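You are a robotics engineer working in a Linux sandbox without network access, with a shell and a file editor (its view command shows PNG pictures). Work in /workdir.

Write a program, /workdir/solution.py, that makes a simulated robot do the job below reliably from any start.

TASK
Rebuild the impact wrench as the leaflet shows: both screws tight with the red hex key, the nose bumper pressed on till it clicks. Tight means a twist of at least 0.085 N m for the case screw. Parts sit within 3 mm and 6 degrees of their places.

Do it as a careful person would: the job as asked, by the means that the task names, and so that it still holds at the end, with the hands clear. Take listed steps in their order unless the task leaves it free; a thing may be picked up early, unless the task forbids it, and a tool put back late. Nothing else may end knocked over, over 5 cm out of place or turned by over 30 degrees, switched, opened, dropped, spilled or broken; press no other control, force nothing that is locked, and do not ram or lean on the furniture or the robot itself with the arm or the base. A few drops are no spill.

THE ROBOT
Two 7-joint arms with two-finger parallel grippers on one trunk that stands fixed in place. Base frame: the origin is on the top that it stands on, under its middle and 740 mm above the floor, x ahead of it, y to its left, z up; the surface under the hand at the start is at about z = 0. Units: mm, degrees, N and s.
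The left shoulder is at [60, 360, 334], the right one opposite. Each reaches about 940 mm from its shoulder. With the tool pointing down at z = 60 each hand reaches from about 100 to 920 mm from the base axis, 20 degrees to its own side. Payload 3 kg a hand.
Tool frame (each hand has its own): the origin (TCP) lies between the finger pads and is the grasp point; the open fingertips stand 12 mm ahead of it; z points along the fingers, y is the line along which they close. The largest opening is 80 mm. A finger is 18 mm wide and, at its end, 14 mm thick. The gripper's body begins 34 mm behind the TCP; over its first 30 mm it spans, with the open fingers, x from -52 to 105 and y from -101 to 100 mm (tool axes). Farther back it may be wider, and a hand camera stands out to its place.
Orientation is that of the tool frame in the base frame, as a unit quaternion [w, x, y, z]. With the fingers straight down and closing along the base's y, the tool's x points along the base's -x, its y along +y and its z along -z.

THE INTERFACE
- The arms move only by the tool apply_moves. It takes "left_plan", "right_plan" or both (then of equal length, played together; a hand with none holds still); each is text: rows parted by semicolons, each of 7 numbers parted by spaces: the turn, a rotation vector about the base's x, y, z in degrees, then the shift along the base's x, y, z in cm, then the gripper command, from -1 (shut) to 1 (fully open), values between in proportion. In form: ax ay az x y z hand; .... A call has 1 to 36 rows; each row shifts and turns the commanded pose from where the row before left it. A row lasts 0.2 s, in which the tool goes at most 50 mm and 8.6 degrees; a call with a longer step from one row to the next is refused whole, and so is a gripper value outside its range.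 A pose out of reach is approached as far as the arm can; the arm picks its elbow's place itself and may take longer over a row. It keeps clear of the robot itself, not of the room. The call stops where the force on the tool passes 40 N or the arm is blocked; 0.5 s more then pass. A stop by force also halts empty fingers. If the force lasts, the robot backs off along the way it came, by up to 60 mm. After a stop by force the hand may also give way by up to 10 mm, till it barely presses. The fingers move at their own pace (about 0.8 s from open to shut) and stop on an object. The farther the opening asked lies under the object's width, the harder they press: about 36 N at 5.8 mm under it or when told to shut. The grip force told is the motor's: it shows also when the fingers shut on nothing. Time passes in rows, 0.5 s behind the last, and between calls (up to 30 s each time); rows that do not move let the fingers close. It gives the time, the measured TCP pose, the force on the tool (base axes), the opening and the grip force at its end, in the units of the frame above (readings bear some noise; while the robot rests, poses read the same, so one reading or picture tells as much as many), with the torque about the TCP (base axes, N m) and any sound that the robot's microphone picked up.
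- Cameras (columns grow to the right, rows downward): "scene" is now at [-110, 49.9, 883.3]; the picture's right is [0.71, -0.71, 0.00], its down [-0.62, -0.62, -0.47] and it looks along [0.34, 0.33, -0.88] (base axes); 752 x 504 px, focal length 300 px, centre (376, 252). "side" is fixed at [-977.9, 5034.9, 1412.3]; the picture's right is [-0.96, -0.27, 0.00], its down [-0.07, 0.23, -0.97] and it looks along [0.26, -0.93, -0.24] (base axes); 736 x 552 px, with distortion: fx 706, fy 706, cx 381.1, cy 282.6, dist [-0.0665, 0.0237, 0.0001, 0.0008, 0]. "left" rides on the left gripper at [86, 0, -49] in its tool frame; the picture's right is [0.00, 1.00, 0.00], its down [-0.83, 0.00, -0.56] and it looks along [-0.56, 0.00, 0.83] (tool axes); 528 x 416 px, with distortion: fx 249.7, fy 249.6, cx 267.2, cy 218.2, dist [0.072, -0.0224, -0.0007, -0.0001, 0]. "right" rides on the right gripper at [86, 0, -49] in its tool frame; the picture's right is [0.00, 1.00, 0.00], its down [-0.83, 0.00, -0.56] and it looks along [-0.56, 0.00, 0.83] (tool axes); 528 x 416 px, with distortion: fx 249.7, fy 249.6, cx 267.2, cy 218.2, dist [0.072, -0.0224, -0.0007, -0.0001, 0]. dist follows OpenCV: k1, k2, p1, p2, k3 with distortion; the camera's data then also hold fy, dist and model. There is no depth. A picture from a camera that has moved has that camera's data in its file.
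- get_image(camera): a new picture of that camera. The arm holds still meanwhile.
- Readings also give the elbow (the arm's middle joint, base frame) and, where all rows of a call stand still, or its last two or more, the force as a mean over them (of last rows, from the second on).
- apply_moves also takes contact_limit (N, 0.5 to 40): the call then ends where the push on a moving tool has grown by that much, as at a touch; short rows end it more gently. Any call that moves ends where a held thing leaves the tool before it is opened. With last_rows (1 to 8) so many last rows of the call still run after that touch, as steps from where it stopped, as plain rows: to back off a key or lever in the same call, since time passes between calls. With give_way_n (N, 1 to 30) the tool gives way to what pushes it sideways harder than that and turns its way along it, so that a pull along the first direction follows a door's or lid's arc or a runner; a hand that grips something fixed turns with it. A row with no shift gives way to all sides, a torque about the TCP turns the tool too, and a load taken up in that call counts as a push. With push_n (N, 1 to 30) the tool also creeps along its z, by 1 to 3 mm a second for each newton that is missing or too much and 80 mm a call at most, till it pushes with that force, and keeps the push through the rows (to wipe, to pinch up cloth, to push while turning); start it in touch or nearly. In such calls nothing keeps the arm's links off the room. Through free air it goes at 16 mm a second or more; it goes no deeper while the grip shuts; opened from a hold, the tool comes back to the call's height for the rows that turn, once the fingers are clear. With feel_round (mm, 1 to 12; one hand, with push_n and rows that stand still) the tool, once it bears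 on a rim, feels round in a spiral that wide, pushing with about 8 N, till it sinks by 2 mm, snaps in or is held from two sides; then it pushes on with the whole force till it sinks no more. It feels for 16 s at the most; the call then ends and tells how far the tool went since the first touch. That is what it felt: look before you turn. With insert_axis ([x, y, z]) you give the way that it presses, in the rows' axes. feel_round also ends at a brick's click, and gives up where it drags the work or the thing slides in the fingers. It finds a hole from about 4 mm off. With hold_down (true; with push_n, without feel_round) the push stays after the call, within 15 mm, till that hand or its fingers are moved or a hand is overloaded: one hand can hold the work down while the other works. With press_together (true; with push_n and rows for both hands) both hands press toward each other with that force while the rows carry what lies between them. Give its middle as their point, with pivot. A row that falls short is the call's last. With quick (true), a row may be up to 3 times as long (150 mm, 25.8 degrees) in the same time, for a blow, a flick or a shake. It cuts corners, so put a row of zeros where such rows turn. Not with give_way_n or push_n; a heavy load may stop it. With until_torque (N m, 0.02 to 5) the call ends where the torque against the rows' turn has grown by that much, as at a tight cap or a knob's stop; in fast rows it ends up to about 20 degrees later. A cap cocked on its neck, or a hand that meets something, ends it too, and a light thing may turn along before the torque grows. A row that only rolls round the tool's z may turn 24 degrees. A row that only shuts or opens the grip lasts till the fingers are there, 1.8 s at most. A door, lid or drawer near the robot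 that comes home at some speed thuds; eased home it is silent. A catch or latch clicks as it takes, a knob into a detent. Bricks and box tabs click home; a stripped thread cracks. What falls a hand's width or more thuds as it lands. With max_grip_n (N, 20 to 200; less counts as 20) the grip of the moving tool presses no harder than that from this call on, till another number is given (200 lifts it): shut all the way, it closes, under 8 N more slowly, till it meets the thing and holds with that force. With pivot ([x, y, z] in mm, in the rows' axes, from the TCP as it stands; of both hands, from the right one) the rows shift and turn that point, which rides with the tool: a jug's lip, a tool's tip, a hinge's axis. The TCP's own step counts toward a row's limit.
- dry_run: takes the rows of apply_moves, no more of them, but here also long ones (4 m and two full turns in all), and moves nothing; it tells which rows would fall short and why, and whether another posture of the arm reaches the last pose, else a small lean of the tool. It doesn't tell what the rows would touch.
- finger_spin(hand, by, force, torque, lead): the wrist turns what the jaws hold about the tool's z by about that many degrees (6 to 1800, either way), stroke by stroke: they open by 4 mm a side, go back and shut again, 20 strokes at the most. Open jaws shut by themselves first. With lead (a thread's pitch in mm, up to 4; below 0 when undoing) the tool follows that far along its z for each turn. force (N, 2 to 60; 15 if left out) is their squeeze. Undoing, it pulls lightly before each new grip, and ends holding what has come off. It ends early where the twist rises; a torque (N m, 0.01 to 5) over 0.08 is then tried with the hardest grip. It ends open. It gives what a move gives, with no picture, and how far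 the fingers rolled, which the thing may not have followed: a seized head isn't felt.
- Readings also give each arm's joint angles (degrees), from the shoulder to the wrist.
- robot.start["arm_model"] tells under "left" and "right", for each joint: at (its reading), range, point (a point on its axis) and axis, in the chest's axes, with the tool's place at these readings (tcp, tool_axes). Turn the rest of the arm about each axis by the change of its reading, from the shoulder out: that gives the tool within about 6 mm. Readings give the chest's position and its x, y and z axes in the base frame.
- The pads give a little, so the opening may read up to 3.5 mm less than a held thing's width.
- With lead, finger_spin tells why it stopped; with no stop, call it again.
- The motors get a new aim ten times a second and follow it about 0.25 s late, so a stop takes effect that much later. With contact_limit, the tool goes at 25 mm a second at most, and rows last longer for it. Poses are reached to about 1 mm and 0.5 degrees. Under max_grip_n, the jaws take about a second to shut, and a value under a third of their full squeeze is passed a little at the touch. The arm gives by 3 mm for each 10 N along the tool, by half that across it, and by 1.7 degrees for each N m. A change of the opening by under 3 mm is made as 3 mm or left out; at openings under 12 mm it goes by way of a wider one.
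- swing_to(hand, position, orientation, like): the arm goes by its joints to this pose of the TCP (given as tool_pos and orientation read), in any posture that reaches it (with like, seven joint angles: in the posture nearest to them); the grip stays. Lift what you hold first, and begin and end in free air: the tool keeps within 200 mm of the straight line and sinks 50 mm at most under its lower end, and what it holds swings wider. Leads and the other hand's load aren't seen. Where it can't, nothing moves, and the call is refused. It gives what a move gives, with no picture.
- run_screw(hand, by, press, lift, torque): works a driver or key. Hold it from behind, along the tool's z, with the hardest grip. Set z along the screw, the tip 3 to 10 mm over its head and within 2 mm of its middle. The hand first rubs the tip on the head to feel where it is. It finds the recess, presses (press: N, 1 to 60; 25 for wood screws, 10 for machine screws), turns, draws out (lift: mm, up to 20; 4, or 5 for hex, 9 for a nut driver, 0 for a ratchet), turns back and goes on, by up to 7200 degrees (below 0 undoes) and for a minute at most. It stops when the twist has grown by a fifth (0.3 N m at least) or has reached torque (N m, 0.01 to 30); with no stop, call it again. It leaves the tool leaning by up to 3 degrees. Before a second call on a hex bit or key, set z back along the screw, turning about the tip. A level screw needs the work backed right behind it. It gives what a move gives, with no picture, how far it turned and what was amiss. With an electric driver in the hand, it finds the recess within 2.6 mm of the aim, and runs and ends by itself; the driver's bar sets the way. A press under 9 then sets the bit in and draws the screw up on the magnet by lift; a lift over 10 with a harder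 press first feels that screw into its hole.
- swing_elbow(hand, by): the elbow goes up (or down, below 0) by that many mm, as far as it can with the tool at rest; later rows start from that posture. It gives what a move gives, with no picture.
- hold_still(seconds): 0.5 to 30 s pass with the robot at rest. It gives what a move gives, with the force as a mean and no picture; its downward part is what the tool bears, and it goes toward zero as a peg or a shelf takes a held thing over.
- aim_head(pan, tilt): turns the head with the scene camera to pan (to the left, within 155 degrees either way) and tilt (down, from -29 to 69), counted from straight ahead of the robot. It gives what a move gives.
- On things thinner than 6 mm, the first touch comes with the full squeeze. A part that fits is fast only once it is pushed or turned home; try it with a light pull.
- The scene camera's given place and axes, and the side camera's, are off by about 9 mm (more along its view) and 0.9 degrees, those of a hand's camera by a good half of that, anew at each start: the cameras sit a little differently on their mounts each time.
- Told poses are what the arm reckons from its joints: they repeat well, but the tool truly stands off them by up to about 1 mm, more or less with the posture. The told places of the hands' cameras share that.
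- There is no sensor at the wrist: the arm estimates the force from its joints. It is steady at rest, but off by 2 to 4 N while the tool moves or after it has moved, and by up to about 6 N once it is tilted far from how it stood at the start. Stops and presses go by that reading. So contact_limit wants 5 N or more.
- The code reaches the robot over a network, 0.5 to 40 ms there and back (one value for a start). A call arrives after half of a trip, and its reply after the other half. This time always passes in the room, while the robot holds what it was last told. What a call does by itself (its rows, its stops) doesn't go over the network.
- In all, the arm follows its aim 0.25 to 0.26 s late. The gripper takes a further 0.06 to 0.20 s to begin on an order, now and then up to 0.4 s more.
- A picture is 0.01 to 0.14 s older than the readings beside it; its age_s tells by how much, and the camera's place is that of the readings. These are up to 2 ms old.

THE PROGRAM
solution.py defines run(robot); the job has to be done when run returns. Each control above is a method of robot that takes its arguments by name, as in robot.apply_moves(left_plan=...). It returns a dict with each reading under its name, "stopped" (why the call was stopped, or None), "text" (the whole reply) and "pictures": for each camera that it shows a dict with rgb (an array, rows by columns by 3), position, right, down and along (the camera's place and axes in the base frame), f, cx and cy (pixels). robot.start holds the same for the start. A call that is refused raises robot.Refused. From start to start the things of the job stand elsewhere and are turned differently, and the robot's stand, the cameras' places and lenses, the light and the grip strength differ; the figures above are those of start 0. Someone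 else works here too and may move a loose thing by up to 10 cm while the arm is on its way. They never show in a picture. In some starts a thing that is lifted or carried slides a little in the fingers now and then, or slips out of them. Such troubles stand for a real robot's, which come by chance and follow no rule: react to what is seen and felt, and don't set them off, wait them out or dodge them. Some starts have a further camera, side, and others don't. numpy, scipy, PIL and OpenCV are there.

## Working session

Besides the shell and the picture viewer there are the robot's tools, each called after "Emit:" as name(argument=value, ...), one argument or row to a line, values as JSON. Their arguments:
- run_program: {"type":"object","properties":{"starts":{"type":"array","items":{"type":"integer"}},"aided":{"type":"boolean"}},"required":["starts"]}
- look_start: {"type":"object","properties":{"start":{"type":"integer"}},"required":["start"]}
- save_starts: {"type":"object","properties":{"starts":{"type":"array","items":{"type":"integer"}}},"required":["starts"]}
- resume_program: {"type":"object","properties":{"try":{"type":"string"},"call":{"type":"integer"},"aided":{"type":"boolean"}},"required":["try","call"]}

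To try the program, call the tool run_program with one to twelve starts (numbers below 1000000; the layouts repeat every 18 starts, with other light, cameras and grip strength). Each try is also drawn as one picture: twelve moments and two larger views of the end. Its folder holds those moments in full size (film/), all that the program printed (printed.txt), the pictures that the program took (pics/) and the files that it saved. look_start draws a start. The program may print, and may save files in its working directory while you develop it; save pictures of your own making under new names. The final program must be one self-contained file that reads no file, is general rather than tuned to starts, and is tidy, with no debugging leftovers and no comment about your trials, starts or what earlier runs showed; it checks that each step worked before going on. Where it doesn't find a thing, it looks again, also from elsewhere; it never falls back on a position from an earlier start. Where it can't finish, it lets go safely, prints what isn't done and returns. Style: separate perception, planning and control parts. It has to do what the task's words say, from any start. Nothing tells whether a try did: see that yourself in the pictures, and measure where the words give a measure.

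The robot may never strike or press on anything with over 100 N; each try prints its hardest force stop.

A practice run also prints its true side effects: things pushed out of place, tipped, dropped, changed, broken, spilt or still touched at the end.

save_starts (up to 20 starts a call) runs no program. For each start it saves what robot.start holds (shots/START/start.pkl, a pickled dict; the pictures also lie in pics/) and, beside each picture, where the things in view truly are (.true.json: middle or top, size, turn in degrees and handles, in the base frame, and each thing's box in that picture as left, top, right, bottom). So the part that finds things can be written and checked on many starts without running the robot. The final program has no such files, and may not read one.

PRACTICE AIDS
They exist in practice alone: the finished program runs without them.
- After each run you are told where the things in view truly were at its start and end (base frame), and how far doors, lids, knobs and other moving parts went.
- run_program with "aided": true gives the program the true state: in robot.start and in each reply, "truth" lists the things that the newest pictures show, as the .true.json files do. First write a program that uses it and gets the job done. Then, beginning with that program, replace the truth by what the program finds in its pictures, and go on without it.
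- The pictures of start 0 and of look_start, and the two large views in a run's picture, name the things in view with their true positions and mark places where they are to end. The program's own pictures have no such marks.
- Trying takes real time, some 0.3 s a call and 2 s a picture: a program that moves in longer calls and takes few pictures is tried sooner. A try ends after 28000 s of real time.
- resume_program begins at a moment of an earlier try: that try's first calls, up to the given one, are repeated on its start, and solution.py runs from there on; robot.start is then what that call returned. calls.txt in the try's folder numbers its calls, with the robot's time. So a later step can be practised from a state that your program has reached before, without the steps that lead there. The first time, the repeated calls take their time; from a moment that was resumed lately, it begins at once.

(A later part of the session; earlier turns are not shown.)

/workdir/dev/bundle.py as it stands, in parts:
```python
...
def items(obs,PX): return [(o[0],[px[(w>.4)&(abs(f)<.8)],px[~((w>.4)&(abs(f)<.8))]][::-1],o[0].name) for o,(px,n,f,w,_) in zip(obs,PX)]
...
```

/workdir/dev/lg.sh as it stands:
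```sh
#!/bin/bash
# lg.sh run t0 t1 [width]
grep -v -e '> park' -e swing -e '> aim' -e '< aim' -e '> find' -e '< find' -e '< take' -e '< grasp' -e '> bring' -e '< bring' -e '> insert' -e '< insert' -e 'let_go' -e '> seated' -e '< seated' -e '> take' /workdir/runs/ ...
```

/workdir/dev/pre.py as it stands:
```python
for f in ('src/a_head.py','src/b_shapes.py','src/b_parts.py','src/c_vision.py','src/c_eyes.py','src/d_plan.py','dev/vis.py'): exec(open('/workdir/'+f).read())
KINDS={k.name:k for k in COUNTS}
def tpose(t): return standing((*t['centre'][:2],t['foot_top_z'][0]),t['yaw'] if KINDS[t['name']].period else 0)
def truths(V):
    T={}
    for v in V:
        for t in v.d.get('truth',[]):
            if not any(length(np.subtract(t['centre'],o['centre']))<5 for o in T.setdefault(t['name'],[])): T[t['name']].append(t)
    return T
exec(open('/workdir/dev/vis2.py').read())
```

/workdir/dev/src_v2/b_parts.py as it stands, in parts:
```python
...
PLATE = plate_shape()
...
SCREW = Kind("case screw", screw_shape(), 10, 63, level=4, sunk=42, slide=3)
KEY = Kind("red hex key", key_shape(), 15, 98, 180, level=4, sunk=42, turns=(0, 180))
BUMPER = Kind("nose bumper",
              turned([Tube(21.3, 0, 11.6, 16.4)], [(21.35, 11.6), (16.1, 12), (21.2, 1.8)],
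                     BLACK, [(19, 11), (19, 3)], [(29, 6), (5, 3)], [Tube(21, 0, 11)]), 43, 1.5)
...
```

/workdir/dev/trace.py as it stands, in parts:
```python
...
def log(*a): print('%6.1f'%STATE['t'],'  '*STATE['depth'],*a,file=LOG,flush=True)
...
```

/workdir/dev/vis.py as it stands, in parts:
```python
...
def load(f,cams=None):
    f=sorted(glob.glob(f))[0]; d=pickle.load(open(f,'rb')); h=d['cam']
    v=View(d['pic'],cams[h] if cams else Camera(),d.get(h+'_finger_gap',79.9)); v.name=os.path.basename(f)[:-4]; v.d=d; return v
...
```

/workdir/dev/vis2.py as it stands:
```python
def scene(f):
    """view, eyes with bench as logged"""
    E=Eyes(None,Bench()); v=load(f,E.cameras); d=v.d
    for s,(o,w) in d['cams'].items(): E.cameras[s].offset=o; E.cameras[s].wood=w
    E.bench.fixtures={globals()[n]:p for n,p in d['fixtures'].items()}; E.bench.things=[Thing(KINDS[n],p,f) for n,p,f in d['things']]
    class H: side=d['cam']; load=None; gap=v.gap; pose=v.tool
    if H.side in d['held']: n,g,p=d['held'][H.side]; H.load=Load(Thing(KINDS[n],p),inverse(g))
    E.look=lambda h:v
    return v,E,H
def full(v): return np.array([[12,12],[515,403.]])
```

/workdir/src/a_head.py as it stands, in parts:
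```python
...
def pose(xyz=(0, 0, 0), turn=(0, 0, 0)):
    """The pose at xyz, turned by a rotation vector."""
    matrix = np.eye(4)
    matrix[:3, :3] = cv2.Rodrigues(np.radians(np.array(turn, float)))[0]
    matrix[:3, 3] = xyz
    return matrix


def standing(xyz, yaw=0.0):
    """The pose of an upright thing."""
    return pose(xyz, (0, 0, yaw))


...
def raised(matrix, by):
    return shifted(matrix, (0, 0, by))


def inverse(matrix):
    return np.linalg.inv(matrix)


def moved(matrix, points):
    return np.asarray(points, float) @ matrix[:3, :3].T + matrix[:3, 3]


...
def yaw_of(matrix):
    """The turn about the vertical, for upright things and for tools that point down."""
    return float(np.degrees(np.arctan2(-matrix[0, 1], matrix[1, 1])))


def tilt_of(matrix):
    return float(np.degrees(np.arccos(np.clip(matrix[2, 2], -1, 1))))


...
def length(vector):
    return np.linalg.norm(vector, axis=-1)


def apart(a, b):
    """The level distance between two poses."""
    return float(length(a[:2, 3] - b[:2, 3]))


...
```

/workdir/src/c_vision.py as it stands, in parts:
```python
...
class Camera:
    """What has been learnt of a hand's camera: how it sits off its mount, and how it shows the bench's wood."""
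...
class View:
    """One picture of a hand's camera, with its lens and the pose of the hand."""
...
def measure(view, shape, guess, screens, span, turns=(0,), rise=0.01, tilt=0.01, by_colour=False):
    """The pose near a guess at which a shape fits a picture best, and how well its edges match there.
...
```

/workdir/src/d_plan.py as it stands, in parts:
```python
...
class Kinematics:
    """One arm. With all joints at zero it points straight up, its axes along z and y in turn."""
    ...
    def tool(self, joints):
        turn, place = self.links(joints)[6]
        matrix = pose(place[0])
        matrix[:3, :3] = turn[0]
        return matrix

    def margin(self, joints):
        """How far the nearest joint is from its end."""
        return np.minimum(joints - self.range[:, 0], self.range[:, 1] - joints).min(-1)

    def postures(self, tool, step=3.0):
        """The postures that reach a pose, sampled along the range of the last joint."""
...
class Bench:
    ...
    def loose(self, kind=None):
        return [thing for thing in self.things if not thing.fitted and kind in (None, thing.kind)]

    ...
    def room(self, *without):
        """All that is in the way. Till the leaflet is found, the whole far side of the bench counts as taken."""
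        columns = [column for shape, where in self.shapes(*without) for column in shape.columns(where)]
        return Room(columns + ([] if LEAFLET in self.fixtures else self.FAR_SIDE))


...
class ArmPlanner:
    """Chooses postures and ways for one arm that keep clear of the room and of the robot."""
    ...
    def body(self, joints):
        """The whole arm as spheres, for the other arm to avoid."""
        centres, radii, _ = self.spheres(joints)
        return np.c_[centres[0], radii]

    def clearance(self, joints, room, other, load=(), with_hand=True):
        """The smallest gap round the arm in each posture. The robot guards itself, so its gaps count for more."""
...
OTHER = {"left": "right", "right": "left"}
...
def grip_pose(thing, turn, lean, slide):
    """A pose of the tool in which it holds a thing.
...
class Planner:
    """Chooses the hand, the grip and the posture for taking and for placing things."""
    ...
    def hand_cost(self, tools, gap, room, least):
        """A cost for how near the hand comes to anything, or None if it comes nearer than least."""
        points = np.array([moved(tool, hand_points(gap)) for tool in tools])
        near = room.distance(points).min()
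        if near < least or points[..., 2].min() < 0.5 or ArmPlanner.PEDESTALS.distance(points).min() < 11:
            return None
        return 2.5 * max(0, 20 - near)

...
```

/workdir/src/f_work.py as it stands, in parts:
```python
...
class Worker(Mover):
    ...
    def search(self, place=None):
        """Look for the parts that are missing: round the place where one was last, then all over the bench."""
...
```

```bash
cd /workdir; bash dev/lg.sh 028_start46 245 375 | head -64
```

```text
 245.5 #175 r <306.6 65.1 19.5 y-45 t0.2> F [ 0.3 -0.1 -0.5] gap 31.5 
 246.4 #176 r <306.6 64.3 32.5 y-45 t0.2> F [ 1.1 -0.3 -2 ] gap 31.5 
 248.2 #178 r <306 64.1 139.8 y-45 t0.3> F [ 0.3 0 -2.6] gap 31.5 
 250.8 grip m0.51 [ 0.3 0.2 -0.3 -0 -1.5 0 ] err[ 0.3 -0.7 -0.8] yaw-0 tilt0
 250.8 M fixture m0.77 [ 0.3 -0.5 0 0 -0 0.2] <285.5 -99.6 70 y0.6 t0>
 251.9 #183 r <285.5 -100.6 162.1 y-59.3 t1.8> F [ 2.4 0 -1.5] gap 31.5 
 251.9 grip m0.49 [ 0.2 0.2 -0.3 -0 -1.6 0 ] err[ 0.1 -0.1 -1.2] yaw-0 tilt2
 251.9 M fixture m0.74 [ 0 -0.5 -0 0 -0 0.3] <285.2 -99.5 70 y0.7 t0>
 253.1 #185 r <285.7 -99.4 159.9 y-59.3 t2> F [ 2.2 0 -0.8] gap 31.5 
 253.1 MISS spring r 1.57 tool 1.33 0.84 grip 1.03 0.46 tilt 2
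 260.9 #186 r <285.5 -99.8 108.9 y-59.3 t2> F [ 0.8 0.9 -0.1] gap 31.5 {cl: 6} : TOUCH
 262 #187 r <285.5 -99.8 108.9 y-59.3 t2> F [ 0.7 0.9 -0.2] gap 41.5 
 262.9 #188 r <285.6 -100.1 124.4 y-59.3 t2> F [ 0.5 -0.2 -2.7] gap 41.5 
 264.1 #190 r <284.9 -100.4 174.9 y-59.3 t2> F [ 0.6 -0.4 -3.1] gap 41.5 
 264.1 M hammer spring m0.67 [-0.1 0.4 0 -0.6 -0.6 -0 ] err[-0.1 -0.1 -0.8] yaw-0 tilt0
 264.1 > fit striking hammer seat<0 0 41 y90 t0>
 264.1 > grasp hammer<432.9 -232.4 0 y42.8 t0> Reach(right <432.9 -232.4 15 y72.8 t0> hover117 c22 q[ 2 -2 17 157 2 25 -55.])
 271.9 #194 r <433 -232.3 132.2 y72.8 t0.2> F [ 0.9 0.6 -0.6] gap 68.3 
 271.9 M striking hammer m0.65 [ 2.4 -2.9 -0 0 -0 -0.2] err[ 0.2 -1.3 0.5] yaw1 tilt0
 274.9 #196 r <435.3 -235.1 54.8 y72.8 t0.3> F [ 0.8 -0.9 -0.3] gap 68.3 
 274.9 M striking hammer m0.57 [-0.4 -0.4 0 0 0 -0 ] err[-0.2 -1.7 0.5] yaw1 tilt0
 277.2 #199 r <434.9 -236.9 14.8 y72.8 t0.3> F [ 1.3 -0.2 -0.3] gap 68.3 {cl: 8} 
 278 #200 r <434.8 -236 14.9 y72.8 t0.3> F [ 1.6 -0.2 -0.8] gap 68.3 
 279.6 #201 r <434.6 -236.1 14.8 y72.3 t0.3> F [ 1.5 0.1 -0.8] gap 51.7 
 280.6 #202 r <434 -236.1 28 y72.2 t0.3> F [ 1 -0.1 -5.5] gap 51.7 
 282.4 #204 r <433.1 -236.1 134.3 y72.2 t0.3> F [ 0.9 -0.2 -4.9] gap 51.7 
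 285.5 grip m0.47 [-0.1 -0.2 0.1 -0.4 0 0.2] err[ 1.1 -0.7 -0 ] yaw-0 tilt0
 285.5 M fixture m0.74 [ 0.5 -1.4 -0 -0 0 0.5] <285.6 -100.5 70 y0.9 t0>
 286.9 #209 r <285.9 -101.6 158.6 y121 t0.6> F [ 0.8 -0.3 -3.9] gap 51.7 
 286.9 grip m0.50 [ 0 -0.2 0.7 -0.1 -2 -0.4] err[ 0.9 -1.4 2.1] yaw3 tilt0
 286.9 M fixture m0.74 [ 0.1 -1.3 -0 -0 0 0.5] <285.3 -100.3 70 y0.9 t0>
 287.7 #211 r <285.9 -101.6 156 y120.5 t1.6> F [ 0.2 -0.5 -3.5] gap 51.7 
 288.4 #212 r <284.9 -100.4 156.3 y120.5 t1.5> F [ 0.9 -1 -3.4] gap 51.7 
 288.4 MISS hammer r 2.69 tool -2.67 0.29 grip -3.05 0.39 tilt 2
 292.9 #213 r <285.2 -100.5 130 y120.5 t1.6> F [ 1.5 0.7 -3.7] gap 51.7 {cl: 6} : TOUCH
 303.2 #214 r <289.1 -101.7 129.5 y121.2 t1.3> F [-0.4 1.6 -2.9] gap 51.7 {push: 10, feel: 3} went: [3.2, -1.5, -0.3] | : it sank and bears again, or is held from two sid
 304.6 #215 r <285.1 -100.8 163.5 y120.2 t1.8> F [ 0.4 -0.6 -6.1] gap 51.7 
 305.4 grip m0.52 [-0.3 -0.2 0.7 0 -3.3 -0.3] err[ 1.2 -1.3 1.5] yaw2 tilt0
 305.4 M fixture m0.72 [ 0.2 -1.4 -0 -0 -0 0.4] <285.3 -100.4 70 y0.8 t0>
 306.5 #219 r <285.1 -100.6 158.4 y120.1 t3.1> F [ 0.8 0.4 -4.1] gap 51.7 
 306.5 grip m0.53 [-0.3 -0.2 0.9 0.1 -3.1 -0.3] err[ 0.8 -1.4 1.7] yaw3 tilt1
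 306.5 M fixture m0.69 [ 0.1 -1.3 -0 -0 -0 0.5] <285.2 -100.3 70 y0.9 t0>
 307.3 #221 r <284.8 -100.5 156 y120.7 t2.7> F [ 1.2 0.3 -3.9] gap 51.7 
 307.3 MISS hammer r 1.22 tool -1.22 -0.05 grip -1.63 -0.01 tilt 1
 309.6 #222 r <285 -100.4 148.2 y120.7 t2.7> F [ 0.3 0.1 -4.2] gap 51.7 {cl: 6} : TOUCH
 313.1 #223 r <284.9 -101 129.1 y120.6 t2.5> F [ 0.1 -1.2 -2.9] gap 51.7 {push: 10, feel: 3} went: [-0.2, -0.5, -18.8] | : it sank and bears again, or is held from two si
 314.4 #224 r <284.7 -100.6 163.7 y120.7 t2.9> F [ 1.6 -1.3 -5.9] gap 51.7 
 315.3 grip m0.53 [-0.4 -0.2 0.8 0.1 -3.5 -0.4] err[ 1.2 -1.4 2.3] yaw2 tilt1
 315.3 M fixture m0.72 [ 0.2 -1.6 -0 -0 0 0.6] <285.3 -100.7 70 y1 t0>
 316.4 #228 r <285.4 -100.9 158.1 y120.3 t3.2> F [ 1.3 -1.6 -3.6] gap 51.7 
 316.4 grip m0.54 [-0.4 -0.2 0.8 0.1 -3.4 -0.3] err[ 1.4 -0.9 1.7] yaw3 tilt1
 316.4 M fixture m0.76 [ 0.2 -1.6 -0 -0 0 0.6] <285.4 -100.6 70 y1 t0>
 317.2 #230 r <285.4 -101.2 156.2 y120.4 t3.2> F [ 1.4 -1.5 -3.4] gap 51.7 
 317.2 MISS hammer r 0.32 tool -0.30 -0.12 grip -1.01 -0.10 tilt 1
 321.9 #231 r <285.7 -101.2 129.4 y120.3 t3> F [ 0.5 -0.4 -2 ] gap 51.7 {cl: 6} : TOUCH
 330.6 #232 r <288.9 -101.3 129 y121.2 t2.9> F [-2.4 0 -2.3] gap 51.7 {push: 10, feel: 3} went: [3.3, -0.3, -0.2] | : it sank and bears again, or is held from two sides
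 332 #233 r <285.7 -100.6 163.5 y120.6 t3.1> F [ 1.1 -0.2 -4 ] gap 51.7 
 332 !! insert Trouble('the striking hammer does not go in')
 332 !! fit Trouble('the striking hammer does not go in')
 332 > put right seat<434.8 -235.7 -0 y42.5 t0>
 334.5 grip m0.48 [-0.4 -0.2 0.9 0.1 -3.6 -0.5] err[-0.1 -1.6 1.1] yaw3 tilt0
 337.4 #238 r <435 -236.3 22.1 y71.6 t3.2> F [ 0.4 0.2 -3.4] gap 51.7 
 337.4 grip m0.53 [-0.4 -0.3 0.8 0.1 -3.7 -0.5] err[ 0.3 -1.1 1.9] yaw3 tilt0
 338.2 #240 r <434 -236 21.1 y71.6 t3.2> F [ 0.3 -0.1 -3.6] gap 51.7 
```

```bash
cd /workdir; cat > dev/depth.py <<'E'
import re,sys,glob,collections
D=collections.defaultdict(list)
for r in sorted(sum((glob.glob('/workdir/runs/%s*'%a) for a in sys.argv[1:]),[])):
    kind=None; tgt=None; mode=None
    for l in open(r+'/log.txt'):
        m=re.search(r'> (fit|put|tighten|press_bumper) ?(.*?) ?(seat<|$)',l)
        if m: mode=m.group(1); kind=m.group(2).split()[-1] if mode=='fit' else mode[:5]
        m=re.search(r'< aim <\S+ \S+ (\S+) y\S+ t(\S+)>',l)
        if m: tgt=float(m.group(1)); tilt=float(m.group(2))
        m=re.search(r"apply (\w) <\S+ \S+ (\S+) .*(contact_limit': 6|feel_round)",l)
        if m and tgt:
            d='%.1f'%(float(m.group(2))-tgt)
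            if m.group(3)[0]=='c': D[kind].append(r[-2:]+m.group(1)+('L' if tilt>6 else '')+':'+d)
            else: D[kind][-1]+='>'+d
for k,v in D.items(): print(k,*v)
E
python3 dev/depth.py 026 027 028; bash dev/lg.sh 028_start46 338 392 150| head -40
```

```text
gear 36r:0.5 36l:-0.2 36l:-0.4 37l:9.4>-0.3 37l:0.1 37r:0.1 38l:0.0 38l:-0.3 38l:-0.1 41l:0.0 41l:2.0 41lL:10.4>2.9 41lL:11.9>2.9 41lL:11.4>3.4 41lL:6.7>-0.1 44r:10.5>0.7 44rL:8.3>-3.5 45l:-0.1 45l:-0.2 45l:-0.1 46l:-0.2 46l:11.9>0.0 46l:-0.1 49l:-0.2 49l:-0.2 49l:-0.4 51lL:9.2>0.0 51r:9.7>0.0 51r:0.1
spindle 36l:-0.2 37r:-0.3 38l:0.1 41l:0.2 45lL:0.2 46r:-0.1 49l:0.0 51l:-0.7
seat 36lL:1.0 36lL:-0.8 37r:-0.1 38r:-0.1 38r:-0.1 41l:0.4 41l:-0.5 45l:0.6 45l:-0.4 46r:0.0 49r:0.1 49r:-0.4 51l:-0.2 51l:-0.7
spring 36l:-0.3 37r:-0.5 38rL:-0.2 41rL:-0.3 45r:0.1 46r:-0.3 49r:-0.5 51l:-1.1
hammer 36r:0.4 37r:0.0 38r:-0.1 41r:0.6 45r:3.1>2.8 45r:2.9>2.3 45r:2.9>2.5 45l:18.1>0.2 46r:3.5>3.0 46r:21.5>2.4 46r:2.8>2.4 49r:2.8>2.2 49r:21.0>1.7 51l:-0.1
anvil 36lL:-0.1 37r:-0.2 38r:3.7>0.1 41r:0.4 45rL:7.7>1.1 49r:0.0 51l:0.1
put 36l:-0.2 36r:0.1 38r:0.0 38r:30.6>29.2 38r:28.8>28.3 38r:28.1>28.2 38r:3.7>-2.7 38l:0.0 41lL:0.5 45r:-107.5 46r:1.6
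case 36l:59.3 36l:5.3 36l:-0.1 38r:58.7 38r:4.8 38r:0.1 41l:59.0 41l:5.0 41l:0.2 45l:58.9 45l:4.8 45l:0.1 49r:59.3 49r:5.5 49r:0.1 51l:59.0 51l:5.0 51l:-0.8
washer 38r:-0.4 41l:-0.1 45l:-0.9 49l:0.0 51l:-2.0
screw 38l:15.4>0.6 38l:9.1 38l:0.5 41l:8.9 41l:1.5 41lL:9.2 41lL:0.9 45l:9.0 45l:0.6 45lL:9.1 45lL:0.6 49l:9.2 49l:0.4 49lL:8.5 49lL:0.3 51l:8.8 51l:0.6 51lL:9.2 51lL:0.5
press 38l:0.1
 338.2 #240 r <434 -236 21.1 y71.6 t3.2> F [ 0.3 -0.1 -3.6] gap 51.7 
 339.8 #241 r <434 -236 17.3 y71.9 t3.3> F [ 1.3 -0.3 -3.5] gap 51.7 {cl: 6} : TOUCH
 340.9 #242 r <434.2 -235.9 17.3 y71.9 t3.3> F [ 1.3 0.1 -0.2] gap 59.7 
 341.9 #243 r <433.9 -236.1 32.1 y71.9 t3.3> F [ 0.1 -0.1 -1 ] gap 59.7 
 343.8 #245 r <434 -236 137.3 y71.9 t3.3> F [ 1.9 -0.5 -1.3] gap 59.7 
 343.8 M striking hammer m0.65 [-0.2 0 -0 0 -0 -2.7] err[ 0.7 -1.6 0.5] yaw-0 tilt0
 343.8 > fit striking hammer seat<0 0 41 y90 t0>
 343.8 > grasp hammer<434.7 -235.6 -0 y39.8 t0> Reach(right <434.7 -235.6 15 y54.8 t0> hover117 c14 q[ 10 -2 9 157 1 25 -37.])
 347.2 #248 r <434.8 -235.3 131.8 y54.9 t0.3> F [ 1.6 -0.5 -0.8] gap 67.7 
 347.2 M striking hammer m0.65 [-0.5 -0.1 -0 0 -0 0.9] err[ 0.2 -1.7 0.5] yaw1 tilt0
 350.2 #250 r <434.1 -235.7 55.7 y55.4 t0.2> F [ 1.6 -0.4 1.3] gap 67.7 
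 350.2 M striking hammer m0.60 [-0.2 -0.4 0 0 0 -0.5] err[-0.1 -2.1 0.5] yaw0 tilt0
 352.3 #253 r <433.8 -236.2 132.3 y55.4 t0.3> F [ 1.4 -0.1 -1.5] gap 67.7 
 352.3 !! take Gone('the striking hammer does not stay where it is meant to be')
 352.3 !! fit Gone('the striking hammer does not stay where it is meant to be')
 353 #255 r <433.6 -236.3 141.9 y55.4 t0.3> F [ 1 0.2 -1.5] gap 67.7 
 353 > search <434.2 -235.7 -0 y40.7 t0>
 356.4 #257 r <477.8 -235.7 250.6 y-0.1 t34.3> F [1.5 0.2 0 ] gap 79.6 
 356.4 STOCK + hammer<434.9 -233.8 -0 y40.5 t0> err[0.9 0.2 0.5] yaw0 tilt0
 356.4 > fit striking hammer seat<0 0 41 y90 t0>
 356.4 > grasp hammer<434.9 -233.8 -0 y40.5 t0> Reach(right <434.9 -233.8 15 y55.5 t0> hover117 c16 q[ 17 -2 2 157 0 25 -37.])
 361.2 #260 r <435.2 -233.3 131.8 y55.6 t0.1> F [1 1.1 0.1] gap 67.7 
 361.2 M striking hammer m0.64 [-0.7 -1.9 -0 0 -0 0.3] err[ 0.2 -1.6 0.5] yaw1 tilt0
 364.3 #262 r <433.4 -236.1 54.9 y55.6 t0.1> F [1 0.5 0.1] gap 67.7 
 364.3 M striking hammer m0.59 [-0.2 -0.4 0 0 0 -0.7] err[-0 -2 0.5] yaw0 tilt0
 366.6 #265 r <433.9 -236.1 14.9 y55 t0.4> F [ 1.2 -0.2 -1.6] gap 67.7 {cl: 8} 
 368.5 #266 r <433.7 -235.9 14.8 y55 t0.4> F [ 0.8 0.4 -1.2] gap 51.7 
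 369.4 #267 r <433 -236.6 28.1 y55 t0.4> F [ 0.9 -0.5 -4.9] gap 51.7 
 371.2 #269 r <432.3 -237.1 134.6 y55 t0.4> F [ 0.9 0.7 -4.4] gap 51.7 
 373 !! bring Gone('the striking hammer does not stay where it is meant to be')
 373 !! insert Gone('the striking hammer does not stay where it is meant to be')
 373 !! fit Gone('the striking hammer does not stay where it is meant to be')
 373 > search <328.4 -122.1 207.3 y93.1 t1.5>
 376.6 #272 r <350.1 -84.4 250.5 y59.9 t34.1> F [-0.5 0.1 -0.8] gap 79.7 
 376.6 STOCK + hammer<383.2 -348.2 -0 y0.4 t0> err[ 0.2 -3.2 0.5] yaw20 tilt180
 376.6 > fit striking hammer seat<0 0 41 y90 t0>
 376.6 > grasp hammer<383.2 -348.2 -0 y0.4 t0> Reach(right <383.2 -348.2 15 y-29.6 t0> hover117 c28 q[ 3 -13 -1 170 -0 23 32.])
 381.9 #275 r <382.9 -348.1 131.8 y-29.7 t0.2> F [ 1.9 0.8 -1.5] gap 67.7 
 381.9 M striking hammer m0.28 [ 1 2.1 0 -0 -0 -5 ] err[ 1.2 -1.2 0.5] yaw15 tilt180
 385 #277 r <384.6 -346.5 55.2 y-34.4 t0.3> F [ 1.2 -0.1 0.6] gap 67.7 
```

```bash
cd /workdir; grep -h -B3 "left the tool" runs/02*/log.txt | grep -e apply -e swing -e '--' | sed -e "s/  */ /g; s/F \[[^]]*\]//" | cut -c1-200 | head -40; echo; for s in 45 49; do grep -B7 -m1 "!! .* Gone" runs/028_start$s/log.txt | sed -e "s/  */ /g; s/F \[[^]]*\]//" | cut -c1-170; grep -A12 -m1 "!! .* Gone" runs/028_start$s/log.txt | grep STOCK; done
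```

```text
 284.4 #246 apply l <296.1 -228.6 24.3 y150.0 t20.2>  gap 34.6 
 285.3 #248 apply l <296.5 -228.2 38.3 y150.0 t20.2>  gap 0.0 stopped in row 2 (left hand): the held thing left the tool
--
--
 319.9 #245 swing r <317.0 336.5 194.8 y119.9 t0.3>  gap 19.0 dq0 
 321.2 #246 swing r <307.4 297.8 195.8 y109.8 t0.7>  gap 0.0 dq26 heard: thud | stopped (right hand): the held thing left the tool
--
 178.8 #163 apply r <293.4 127.8 18.3 y-134.6 t0.0>  gap 21.4 
 180.0 #165 apply r <293.2 127.6 33.4 y-134.6 t0.1>  gap 0.0 stopped in row 2 (right hand): the held thing left the tool
--
--
 355.1 #218 apply r <268.1 277.5 14.6 y48.2 t0.3>  gap 68.2 {'contact_limit': 8} 
 356.5 #219 apply r <268.0 277.4 14.6 y48.2 t0.2>  gap 51.8 
 357.4 #220 apply r <267.7 276.9 27.5 y48.2 t0.2>  gap 51.8 
 359.3 #222 apply r <267.9 277.0 134.8 y48.2 t0.1>  gap 26.6 heard: thud | stopped in row 6 (right hand): the held thing left the tool
--
 373.0 #270 swing r <328.4 -122.1 207.3 y93.1 t1.5>  gap 0.0 dq11 heard: thud | stopped (right hand): the held thing left the tool
--
 145.0 #98 swing l <232.5 83.1 185.1 y120.3 t0.1>  gap 16.1 dq0 
 146.5 #99 swing l <241.1 62.3 184.5 y133.7 t0.3>  gap 0.0 dq110 heard: thud | stopped (left hand): the held thing left the tool

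 400.3 #235 swing r <289.7 90.7 67.1 y0.1 t0.2>  gap 51.7 dq0 
 404.7 #236 apply r <290.7 90.6 15.5 y0.1 t0.2>  gap 51.7 {'contact_limit': 6} stopped in row 19 (right hand): TOUCH
 404.7 > let_go right <290.0 90.0 0.0 y-0.0 t0.0>
 405.8 #237 apply r <289.8 91.0 15.6 y-0.3 t0.5>  gap 59.7 
 406.8 #238 apply r <290.0 90.5 31.0 y-0.3 t0.5>  gap 59.7 
 408.5 #240 apply r <289.7 89.5 137.1 y-0.3 t0.5>  gap 59.7 
 408.5 < let_go hammer<290.0 90.0 0.0 y-0.0 t0.0>
 408.5 !! lay_down Gone('the striking hammer does not stay where it is meant to be')
 419.6    STOCK + hammer<286.0 91.9 -0.0 y-31.4 t0.0> err[0.  0.9 0.5] yaw-2 tilt0
 143.9 #97 apply l <232.4 82.7 133.9 y120.3 t0.3>  gap 16.1 
 143.9 < grasp True
 143.9 < take left
 143.9 > insert left seat<278.1 -111.5 70.0 y0.2 t0.0>
 143.9 > bring left seat<278.1 -111.5 70.0 y0.2 t0.0>
 145.0 #98 swing l <232.5 83.1 185.1 y120.3 t0.1>  gap 16.1 dq0 
 146.5 #99 swing l <241.1 62.3 184.5 y133.7 t0.3>  gap 0.0 dq110 heard: thud | stopped (left hand): the held thing left the tool
 146.5 !! bring Gone('the planet gear does not stay where it is meant to be')
 151.8    STOCK + gear<237.3 67.5 -0.0 y0.0 t0.0> err[ 0.3  0.5 -0.2] yaw0 tilt0
```

```bash
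cd /workdir; cat > dev/slides.py <<'E'
exec(open('/workdir/dev/pre.py').read())
for r in sorted(sum((glob.glob('/workdir/runs/%s*'%a) for a in sys.argv[1:]),[])):
    last=None; out=[]
    for f in sorted(glob.glob(r+'/*aim*.pkl')):
        d=pickle.load(open(f,'rb')); s=d['cam']
        if s not in d['held']: continue
        n,g,p=d['held'][s]; k=KINDS[n]; v=View(d['pic'],Camera(),0)
        if last is None or not np.allclose(last[0],p): last=(p,g); out.append([n.split()[-1],[]])
        b=v.tool@inverse(last[1]); c=moved(b,(0,0,k.height/2)); T=[t for t in d['truth'] if t['name']==n]
        if not T: continue
        t=min(T,key=lambda t:length(c-t['centre'])); e=v.tool[:3,:3].T@(t['centre']-c); out[-1][1].append((*e,t['tilt']-tilt_of(b)))
    print(r[-2:],*['%s(%s)'%(n,' '.join('%.1f'%x for x in np.median(E,0))) for n,E in out if E and (np.abs(np.median(E,0))>1.5).any()])
E
python3 dev/slides.py 026 027 028
```

```text
36 anvil(2.6 -0.5 -1.2 -0.1)
37
38 spring(0.5 0.2 -1.6 -0.2) washer(-0.2 -0.0 -1.5 41.0) key(2.7 -0.2 -2.3 0.1)
41
44
45 anvil(3.5 -0.1 -3.1 0.1)
46 hammer(-1.7 0.2 2.5 -2.2)
49 hammer(-1.0 -0.2 2.2 -0.3)
51 spring(-0.2 -0.0 -1.6 -0.2)
```

```bash
cd /workdir; grep -A8 "> tighten" runs/028_start41/log.txt | head -14 | sed -e "s/  */ /g" | cut -c1-200; cat >> dev/vis2.py <<'E'
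ST0=pickle.load(open(sorted(glob.glob('/workdir/shots/*/start.pkl'))[0],'rb'))
class FH:
    def __init__(s,side,q): s.side=side; s.kinematics=Kinematics(ST0['arm_model'][side],ST0['chest position']); s.planner=ArmPlanner(s.kinematics); s.joints=np.array(q,float)
def planner_at(f):
    v,E,H=scene(f); return Planner({s:FH(s,v.d[s+'_joint angles']) for s in OTHER},E.bench),E.bench,v,H
E
cat > dev/t30.py <<'E'
exec(open('/workdir/dev/pre.py').read())
P,B,v,H=planner_at(sorted(glob.glob('/workdir/runs/028_start45/0*pkl'))[-1]); key=B.loose(KEY)[0]; room=B.room(key); print(key.pose[:3,3])
print(P.hands['right'].kinematics.range.T)
for turn in (0,180,90,270):
  tool=grip_pose(key,turn,0,0); print('turn',turn,'handcost',P.hand_cost([tool],KEY.opening,room,3))
  for side in OTHER:
    h=P.hands[side]; K=h.kinematics
    for up in (0,45,62):
        Q=K.postures(raised(tool,up),1.0)
        if not len(Q): print(side,up,'none'); continue
        res=[]
        for park in ArmPlanner.PARKS:
            g=h.planner.clearance(Q,room,P.hands[OTHER[side]].planner.body(park),with_hand=False); res.append(g.max())
        i=np.minimum(g,3*K.margin(Q)).argmax(); print(side,up,len(Q),'gap',np.round(res),'margin %.0f'%K.margin(Q).max(),Q[i].round(),'%.0f'%g[i])
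E
python3 dev/t30.py
```

```text
 522.8 > tighten seat<41.0 0.0 71.0 y-0.0 t0.0>
 522.8 > take key<228.3 -407.7 4.0 y-0.3 t0.0> seat<285.9 -59.0 141.0 y90.3 t0.0>
 522.8 > grasp key<228.3 -407.7 4.0 y-0.3 t0.0> Reach(left <232.3 -407.7 114.0 y179.7 t0.0> hover65 c101 q[ 50. 74. 68. 50. -64. 84. -85.])
 525.0 #405 swing l <359.6 -247.8 257.2 y137.3 t17.6> F [ 0.4 -0.9 -0.3] gap 18.3 dq1 stops so far: 1, the hardest at 40 N
 525.0 #406 swing_to REFUSED it found no way there; nothing moved
 526.4 #407 swing l <278.6 -347.6 222.3 y154.8 t9.3> F [3. 1.3 2. ] gap 18.3 dq2 stops so far: 1, the hardest at 40 N
 526.4 #408 swing_to REFUSED it found no way there; nothing moved
 527.6 #409 swing l <248.4 -383.1 203.4 y166.1 t4.5> F [ 2.1 -1.1 1.6] gap 18.3 dq3 stops so far: 1, the hardest at 40 N
 527.6 #410 swing_to REFUSED it found no way there; nothing moved
--
 527.6 > tighten seat<41.0 0.0 71.0 y-0.0 t0.0>
 527.6 > take key<228.3 -407.7 4.0 y-0.3 t0.0> seat<285.9 -59.0 141.0 y90.3 t0.0>
 527.6 > grasp key<228.3 -407.7 4.0 y-0.3 t0.0> Reach(left <232.3 -407.7 114.0 y179.7 t0.0> hover65 c97 q[ 50. 74. 68. 50. -64. 84. -85.])
 527.6 #411 swing_to REFUSED it found no way there; nothing moved
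[ 225.13 -407.97    4.  ]
[[-164.  -99. -164.    6. -164.  -33. -209.]
 [ 164.   99.  164.  174.  164.  179.  119.]]
turn 0 handcost None
left 0 72 gap [ 10.  10. -19.] margin 38 [-131.  -82. -108.   51.  -73.   82.   97.] -19
left 45 72 gap [ 14.  14. -14.] margin 42 [-131.  -96.  -72.   51. -106.   99.   97.] -14
left 62 73 gap [16. 16. -6.] margin 43 [-131.  -94.  -74.   50. -103.  100.   97.] -6
right 0 140 gap [15. 15. 15.] margin 7 [-130.   12.  125.  168.  153.  -21. -158.] 15
right 45 22 gap [16. 16. 16.] margin 2 [-157.   18.  149.  166.  162.  -31. -170.] 16
right 62 none
turn 180 handcost 0.0
left 0 72 gap [ 10.  10. -19.] margin 38 [-131.  -82. -108.   51.  -73.   82.  -83.] -19
left 45 72 gap [ 14.  14. -14.] margin 42 [ 49.  80.  77.  51. -74.  86. -83.] -14
left 62 73 gap [20. 20. -6.] margin 43 [  49.   94.  106.   50. -103.  100.  -83.] -6
right 0 186 gap [27. 27. 27.] margin 7 [ 103.   10. -128.  167. -158.  -20.  -47.] 20
right 45 44 gap [44. 44. 44.] margin 2 [-157.   18.  149.  166.  162.  -31.   10.] 42
right 62 none
turn 90 handcost None
left 0 58 gap [ 10.  10. -19.] margin 30 [-131.  -82. -108.   51.  -73.   82. -173.] -19
left 45 60 gap [  2.  14. -14.] margin 31 [  49.   96.  108.   51. -106.   99. -173.] -14
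left 62 61 gap [ -9.  18. -20.] margin 31 [-121.  -62. -143.   53.  -34.   74. -181.] -20
right 0 132 gap [18. 18. 18.] margin 7 [ -78.  -10.   52.  167. -157.  -21.   42.] 18
right 45 44 gap [18. 18. 18.] margin 2 [-157.   18.  149.  166.  162.  -31.  100.] 17
right 62 none
turn 270 handcost None
left 0 72 gap [ 10.  10. -19.] margin 38 [ 49.  82.  72.  51. -73.  82.   7.] -19
left 45 72 gap [  2.  14. -14.] margin 42 [-131.  -96.  -72.   51. -106.   99.    7.] -14
left 62 73 gap [ -9.  18. -20.] margin 43 [-122.  -63. -139.   52.  -37.   75.    0.] -20
right 0 186 gap [18. 18. 18.] margin 7 [ -77.  -10.   52.  167. -158.  -20. -137.] 18
right 45 44 gap [18. 18. 18.] margin 2 [-157.   18.  149.  166.  162.  -31.  -80.] 17
right 62 none
```

```bash
cd /workdir; for r in 021_start19 021_start23 021_start27 022_start28 024_start31 024_start33 024_start34 024_start35; do echo "== $r"; grep -A9 -m1 "> grasp key" runs/$r/log.txt | grep -e grasp -e apply -e dry -e '!!' | sed -e "s/  */ /g; s/F \[[^]]*\]//" | cut -c1-170 | head -6; done 2>&1 | head -50
```

```text
== 021_start19
== 021_start23
== 021_start27
== 022_start28
== 024_start31
 442.0 > grasp key<225.0 -410.0 4.0 y-0.0 t0.0> Reach(right <225.0 -410.0 114.0 y180.0 t0.0> hover40 c123 q[ -71. -21. 42. 168. -153. -31. -55.])
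 455.6 #367 apply r <224.8 -410.2 154.0 y179.8 t0.3>  gap 30.7 
== 024_start33
 409.2 > grasp key<225.0 -410.0 4.0 y-0.0 t0.0> Reach(right <225.0 -410.0 114.0 y180.0 t0.0> hover40 c123 q[ -71. -21. 42. 168. -153. -31. -55.])
 423.5 #354 apply r <224.8 -409.9 154.0 y-179.8 t0.3>  gap 31.4 
== 024_start34
 415.9 > grasp key<225.0 -410.0 4.0 y-0.0 t0.0> Reach(right <225.0 -410.0 114.0 y180.0 t0.0> hover40 c123 q[ -71. -21. 42. 168. -153. -31. -55.])
 429.7 #341 apply r <224.8 -409.8 153.8 y-180.0 t0.2>  gap 31.1 
== 024_start35
 412.3 > grasp key<225.0 -410.0 4.0 y-0.0 t0.0> Reach(right <225.0 -410.0 114.0 y180.0 t0.0> hover40 c123 q[ -71. -21. 42. 168. -153. -31. -55.])
 426.1 #354 apply r <224.9 -409.6 153.8 y-179.8 t0.0>  gap 31.0 
```

```bash
cd /workdir; grep -A22 -m1 "> grasp key" runs/024_start33/log.txt | sed -e "s/  */ /g; s/F \[[^]]*\]//" | cut -c1-200; tail -5 runs/024_start33/log.txt | cut -c1-200; ls runs/024_start33/*.png runs/024_start33/film | head -20
```

```text
 409.2 > grasp key<225.0 -410.0 4.0 y-0.0 t0.0> Reach(right <225.0 -410.0 114.0 y180.0 t0.0> hover40 c123 q[ -71. -21. 42. 168. -153. -31. -55.])
 409.2 > park left [ 10. -20. -90. 105. 0. 80. -60.]
 412.5 #349 swing l <608.5 427.6 410.7 y-123.5 t7.3>  gap 17.9 dq5 
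 415.6 #350 swing l <127.4 900.7 411.9 y17.4 t20.4>  gap 17.9 dq1 
 418.7 #351 swing r <379.0 -818.1 428.6 y75.7 t52.8>  gap 24.3 dq1 
 420.5 #352 swing r <442.2 -580.5 303.5 y134.0 t47.7>  gap 24.3 dq2 
 422.3 #353 swing r <225.0 -410.0 154.1 y-179.8 t0.3>  gap 24.3 dq2 
 423.5 #354 apply r <224.8 -409.9 154.0 y-179.8 t0.3>  gap 31.4 
 423.5 > find right key<225.0 -410.0 4.0 y-0.0 t0.0>
 423.5 truth {'name': 'red hex key', 'centre': [225.0, -410.0, 62.0], 'size': [78.0, 15.0, 116.0], 'yaw': 0.0, 'tilt': 0, 'foot_top_z': [4.0, 120.0]}
 424.2 #356 apply r <224.9 -409.8 153.9 y179.7 t0.3>  gap 31.4 
 424.2 > find right key<225.0 -410.0 4.0 y-0.0 t0.0>
 424.2 truth {'name': 'red hex key', 'centre': [225.0, -410.0, 62.0], 'size': [78.0, 15.0, 116.0], 'yaw': 0.0, 'tilt': 0, 'foot_top_z': [4.0, 120.0]}
 426.8 #359 apply r <225.1 -409.8 113.4 y-179.9 t0.4>  gap 31.4 {'contact_limit': 8} 
 427.9 #360 apply r <225.0 -409.7 113.3 y-179.9 t0.4>  gap 15.0 
 427.9 > in_hand right
 427.9 truth {'name': 'red hex key', 'centre': [225.0, -410.0, 62.0], 'size': [78.0, 15.0, 116.0], 'yaw': 0.0, 'tilt': 0, 'foot_top_z': [4.0, 120.0]}
 429.7 #362 apply r <225.2 -409.5 168.5 y-179.9 t0.4>  gap 15.0 
 429.7 #363 dry right hand would fall short: row 1, 2 (row 1: joint 5, 6 at its end (1 is at the shoulder); short by 30.0 mm and 0.0 degrees; no clear posture reaches the last pose from here; it does 
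 429.7 #364 dry right hand would fall short: row 1, 2 (row 1: joint 5, 6 at its end (1 is at the shoulder); short by 21.0 mm and 0.0 degrees; no clear posture reaches the last pose from here; it does 
 429.7 #365 dry right hand would fall short: row 1 (row 1: joint 5, 6 at its end (1 is at the shoulder); short by 24.0 mm and 0.0 degrees; no clear posture reaches the last pose from here; it does wit
 429.7 < grasp True
 429.7 < take right
 851.9  > insert right seat<225.0 -410.0 4.0 y-0.0 t0.0>
 851.9    > bring right seat<225.0 -410.0 4.0 y-0.0 t0.0>
 851.9      !! bring Trouble('could not bring the red hex key to its place')
 851.9    !! insert Trouble('could not bring the red hex key to its place')
 851.9  MOVED key<225.0 -410.0 4.0 y-0.0 t0.0> {'name': 'red hex key', 'centre': [285.0, -141.0, 259.0], 'size': [78.0, 15.0, 116.0], 'yaw': -12.0, 'tilt': 1, 'foot_top_z': [201.0, 318.0]}
runs/024_start33/film.png

runs/024_start33/film:
00_0s.png
01_27s.png
02_56s.png
03_98s.png
04_123s.png
05_156s.png
06_199s.png
07_253s.png
08_318s.png
09_438s.png
10_694s.png
11_852s.png
```

```bash
cd /workdir; grep -B5 -A3 -m1 "stops so far" runs/028_start41/log.txt | sed -e "s/  */ /g" | cut -c1-260; echo; grep -B6 -A8 -m1 "REFUSED" runs/028_start49/log.txt | sed -e "s/  */ /g; s/F \[[^]]*\]//" | cut -c1-170; grep -c REFUSED runs/02[678]*/log.txt
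```

```text
 475.0 measure hammer case m0.73 [-0.1 0.4 -0. -0. -0. -0.1] err[-0.1 0.4 -0.5] yaw0 tilt0
 475.0 < aim <286.1 -55.3 144.3 y-89.9 t0.7>
 475.9 #372 apply l <285.7 -55.9 208.1 y-89.5 t0.8> F [ 0.3 -3.3 1.7] gap 8.7 
 475.9 MISS screw l 1.16 tool -0.06 1.16 grip -0.46 0.33 tilt 1.0
 483.6 #373 apply l <285.9 -55.5 153.2 y-89.5 t0.8> F [ 0.4 -0.1 -1.2] gap 8.7 {'contact_limit': 6} 
 485.3 #374 apply l <284.4 -55.9 145.8 y-89.5 t0.9> F [ 0.2 -1.5 -2.6] gap 8.7 {'contact_limit': 6} stops so far: 1, the hardest at 40 N | stopped in row 7 (left hand): the force on the tool passed its limit at 40 N (the readings are from after the stop)
 485.3 < insert <285.8 -58.6 69.0 y45.1 t0.0>
 485.3 > let_go left <285.8 -58.6 69.0 y45.1 t0.0>
 486.4 #375 apply l <284.4 -55.9 145.8 y-89.5 t0.9> F [ 0.2 -1.4 -2.5] gap 18.6 stops so far: 1, the hardest at 40 N

 343.8 > seated right square drive anvil <285.1 -100.9 131.0 y89.7 t0.0>
 343.8 measure square drive anvil m0.75 [ 0.5 -0.3 -0.5 0.5 0. 0.1] err[ 0.6 -0.4 -0. ] yaw-0 tilt0
 343.8 < seated <285.6 -101.2 131.0 y89.7 t0.0>
 343.8 > fit thrust washer seat<0.0 0.0 11.0 y-0.0 t0.0>
 343.8 > take washer<289.8 -225.5 12.0 y0.0 t0.0> seat<285.6 -101.2 142.0 y89.7 t0.0>
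 343.8 > grasp washer<289.8 -225.5 12.0 y0.0 t0.0> Reach(right <289.8 -225.5 20.5 y90.0 t0.0> hover112 c101 q[ 87. -76. -85. 173. -83. 77. -10.])
 343.8 #260 swing_to REFUSED it found no way there; nothing moved
 347.8 #261 swing r <320.7 -212.2 236.5 y86.9 t3.7>  gap 26.5 dq3 
 347.8 #262 swing_to REFUSED it found no way there; nothing moved
 349.1 #263 swing r <316.5 -237.8 195.6 y87.3 t2.3>  gap 26.5 dq3 
 349.1 #264 swing_to REFUSED it found no way there; nothing moved
 349.1 #265 swing_to REFUSED it found no way there; nothing moved
 349.1 !! grasp Trouble('the right arm cannot go that way: it found no way there; nothing moved')
 349.1 > grasp washer<289.8 -225.5 12.0 y0.0 t0.0> Reach(right <289.8 -225.5 20.5 y75.0 t0.0> hover112 c102 q[ 87. -76. -85. 173. -83. 77. 5.])
 349.1 #266 swing_to REFUSED it found no way there; nothing moved
runs/026_start36/log.txt:3
runs/027_start37/log.txt:0
runs/027_start38/log.txt:0
runs/028_start41/log.txt:8
runs/028_start44/log.txt:0
runs/028_start45/log.txt:0
runs/028_start46/log.txt:0
runs/028_start49/log.txt:6
runs/028_start51/log.txt:0
```

```bash
cd /workdir; cat > dev/t31.py <<'E'
exec(open('/workdir/dev/pre.py').read())
R={0.01:[],1.0:[]}
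for r in sorted(glob.glob('/workdir/runs/02[678]*')):
    y0=None
    for f in sorted(glob.glob(r+'/*aim*.pkl')):
        v,E,H=scene(f)
        if H.load is None or H.load.kind in (SCREW,KEY,BUMPER) or apart(v.tool,E.bench.plate)>60: continue
        plate=E.bench.plate; true=standing((285,round(plate[1,3]/50)*50,70))
        scr=[(H.load.kind.shape,v.tool@inverse(H.load.grip))]+[(t.kind.shape,t.pose) for t in E.bench.things if t.fitted]
        for rise in R:
            seen,m=measure(v,PLATE,plate,scr,3,(-1,0,1),rise); e=standing((0,0,0),-yaw_of(v.tool))[:3,:3]@(seen-true)[:3,3]
            R[rise].append((*e,m,180-tilt_of(v.tool),v.tool[2,3],int(r[-2:])))
for rise,a in R.items():
    a=np.array(a)
    for name,sel in (('straight low',(a[:,4]<6)&(a[:,5]<150)),('straight high',(a[:,4]<6)&(a[:,5]>=150)),('lean',a[:,4]>=6)):
        b=a[sel&(a[:,3]>.3)]; print(rise,name,len(b),'of',sel.sum(),'mean',b[:,:4].mean(0),'sd',b[:,:3].std(0),'max',np.abs(b[:,:3]).max(0))
E
python3 dev/t31.py
```

```text
0.01 straight low 53 of 53 mean [ 0.15 -0.02  0.    0.69] sd [0.54 0.47 0.  ] max [1.59 1.1  0.  ]
0.01 straight high 101 of 101 mean [-0.12 -0.03 -0.    0.76] sd [0.47 0.41 0.  ] max [1.29 1.11 0.  ]
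0.01 lean 25 of 25 mean [0.51 0.12 0.   0.73] sd [0.95 0.42 0.  ] max [2.23 0.73 0.  ]
1.0 straight low 53 of 53 mean [-0.09  0.    0.47  0.77] sd [0.51 0.46 0.43] max [1.05 1.15 1.47]
1.0 straight high 101 of 101 mean [-0.03 -0.02 -0.25  0.78] sd [0.53 0.4  0.47] max [1.25 0.97 1.37]
1.0 lean 25 of 25 mean [0.29 0.17 0.25 0.77] sd [0.86 0.41 0.43] max [1.7  0.77 1.15]
```

```bash
cd /workdir; python3 - <<'E'
import pickle,glob,cv2,numpy as np
S=[];N=[]
for f in sorted(glob.glob('shots/*/start.pkl'),key=lambda f:int(f.split('/')[1])):
    d=pickle.load(open(f,'rb')); P=d['pictures']
    if 'side' in P: S.append(cv2.resize(P['side']['rgb'][...,::-1],(440,330))); N.append(f.split('/')[1])
print(N)
S=(S+[S[0]*0]*9)[:9]; cv2.imwrite('m.png',np.vstack([np.hstack(S[i:i+3]) for i in (0,3,6)]))
E
```

```text
['0', '1', '2', '3', '4', '5', '6', '7', '8', '9', '10', '11', '12', '13', '14', '15', '16', '17']
```

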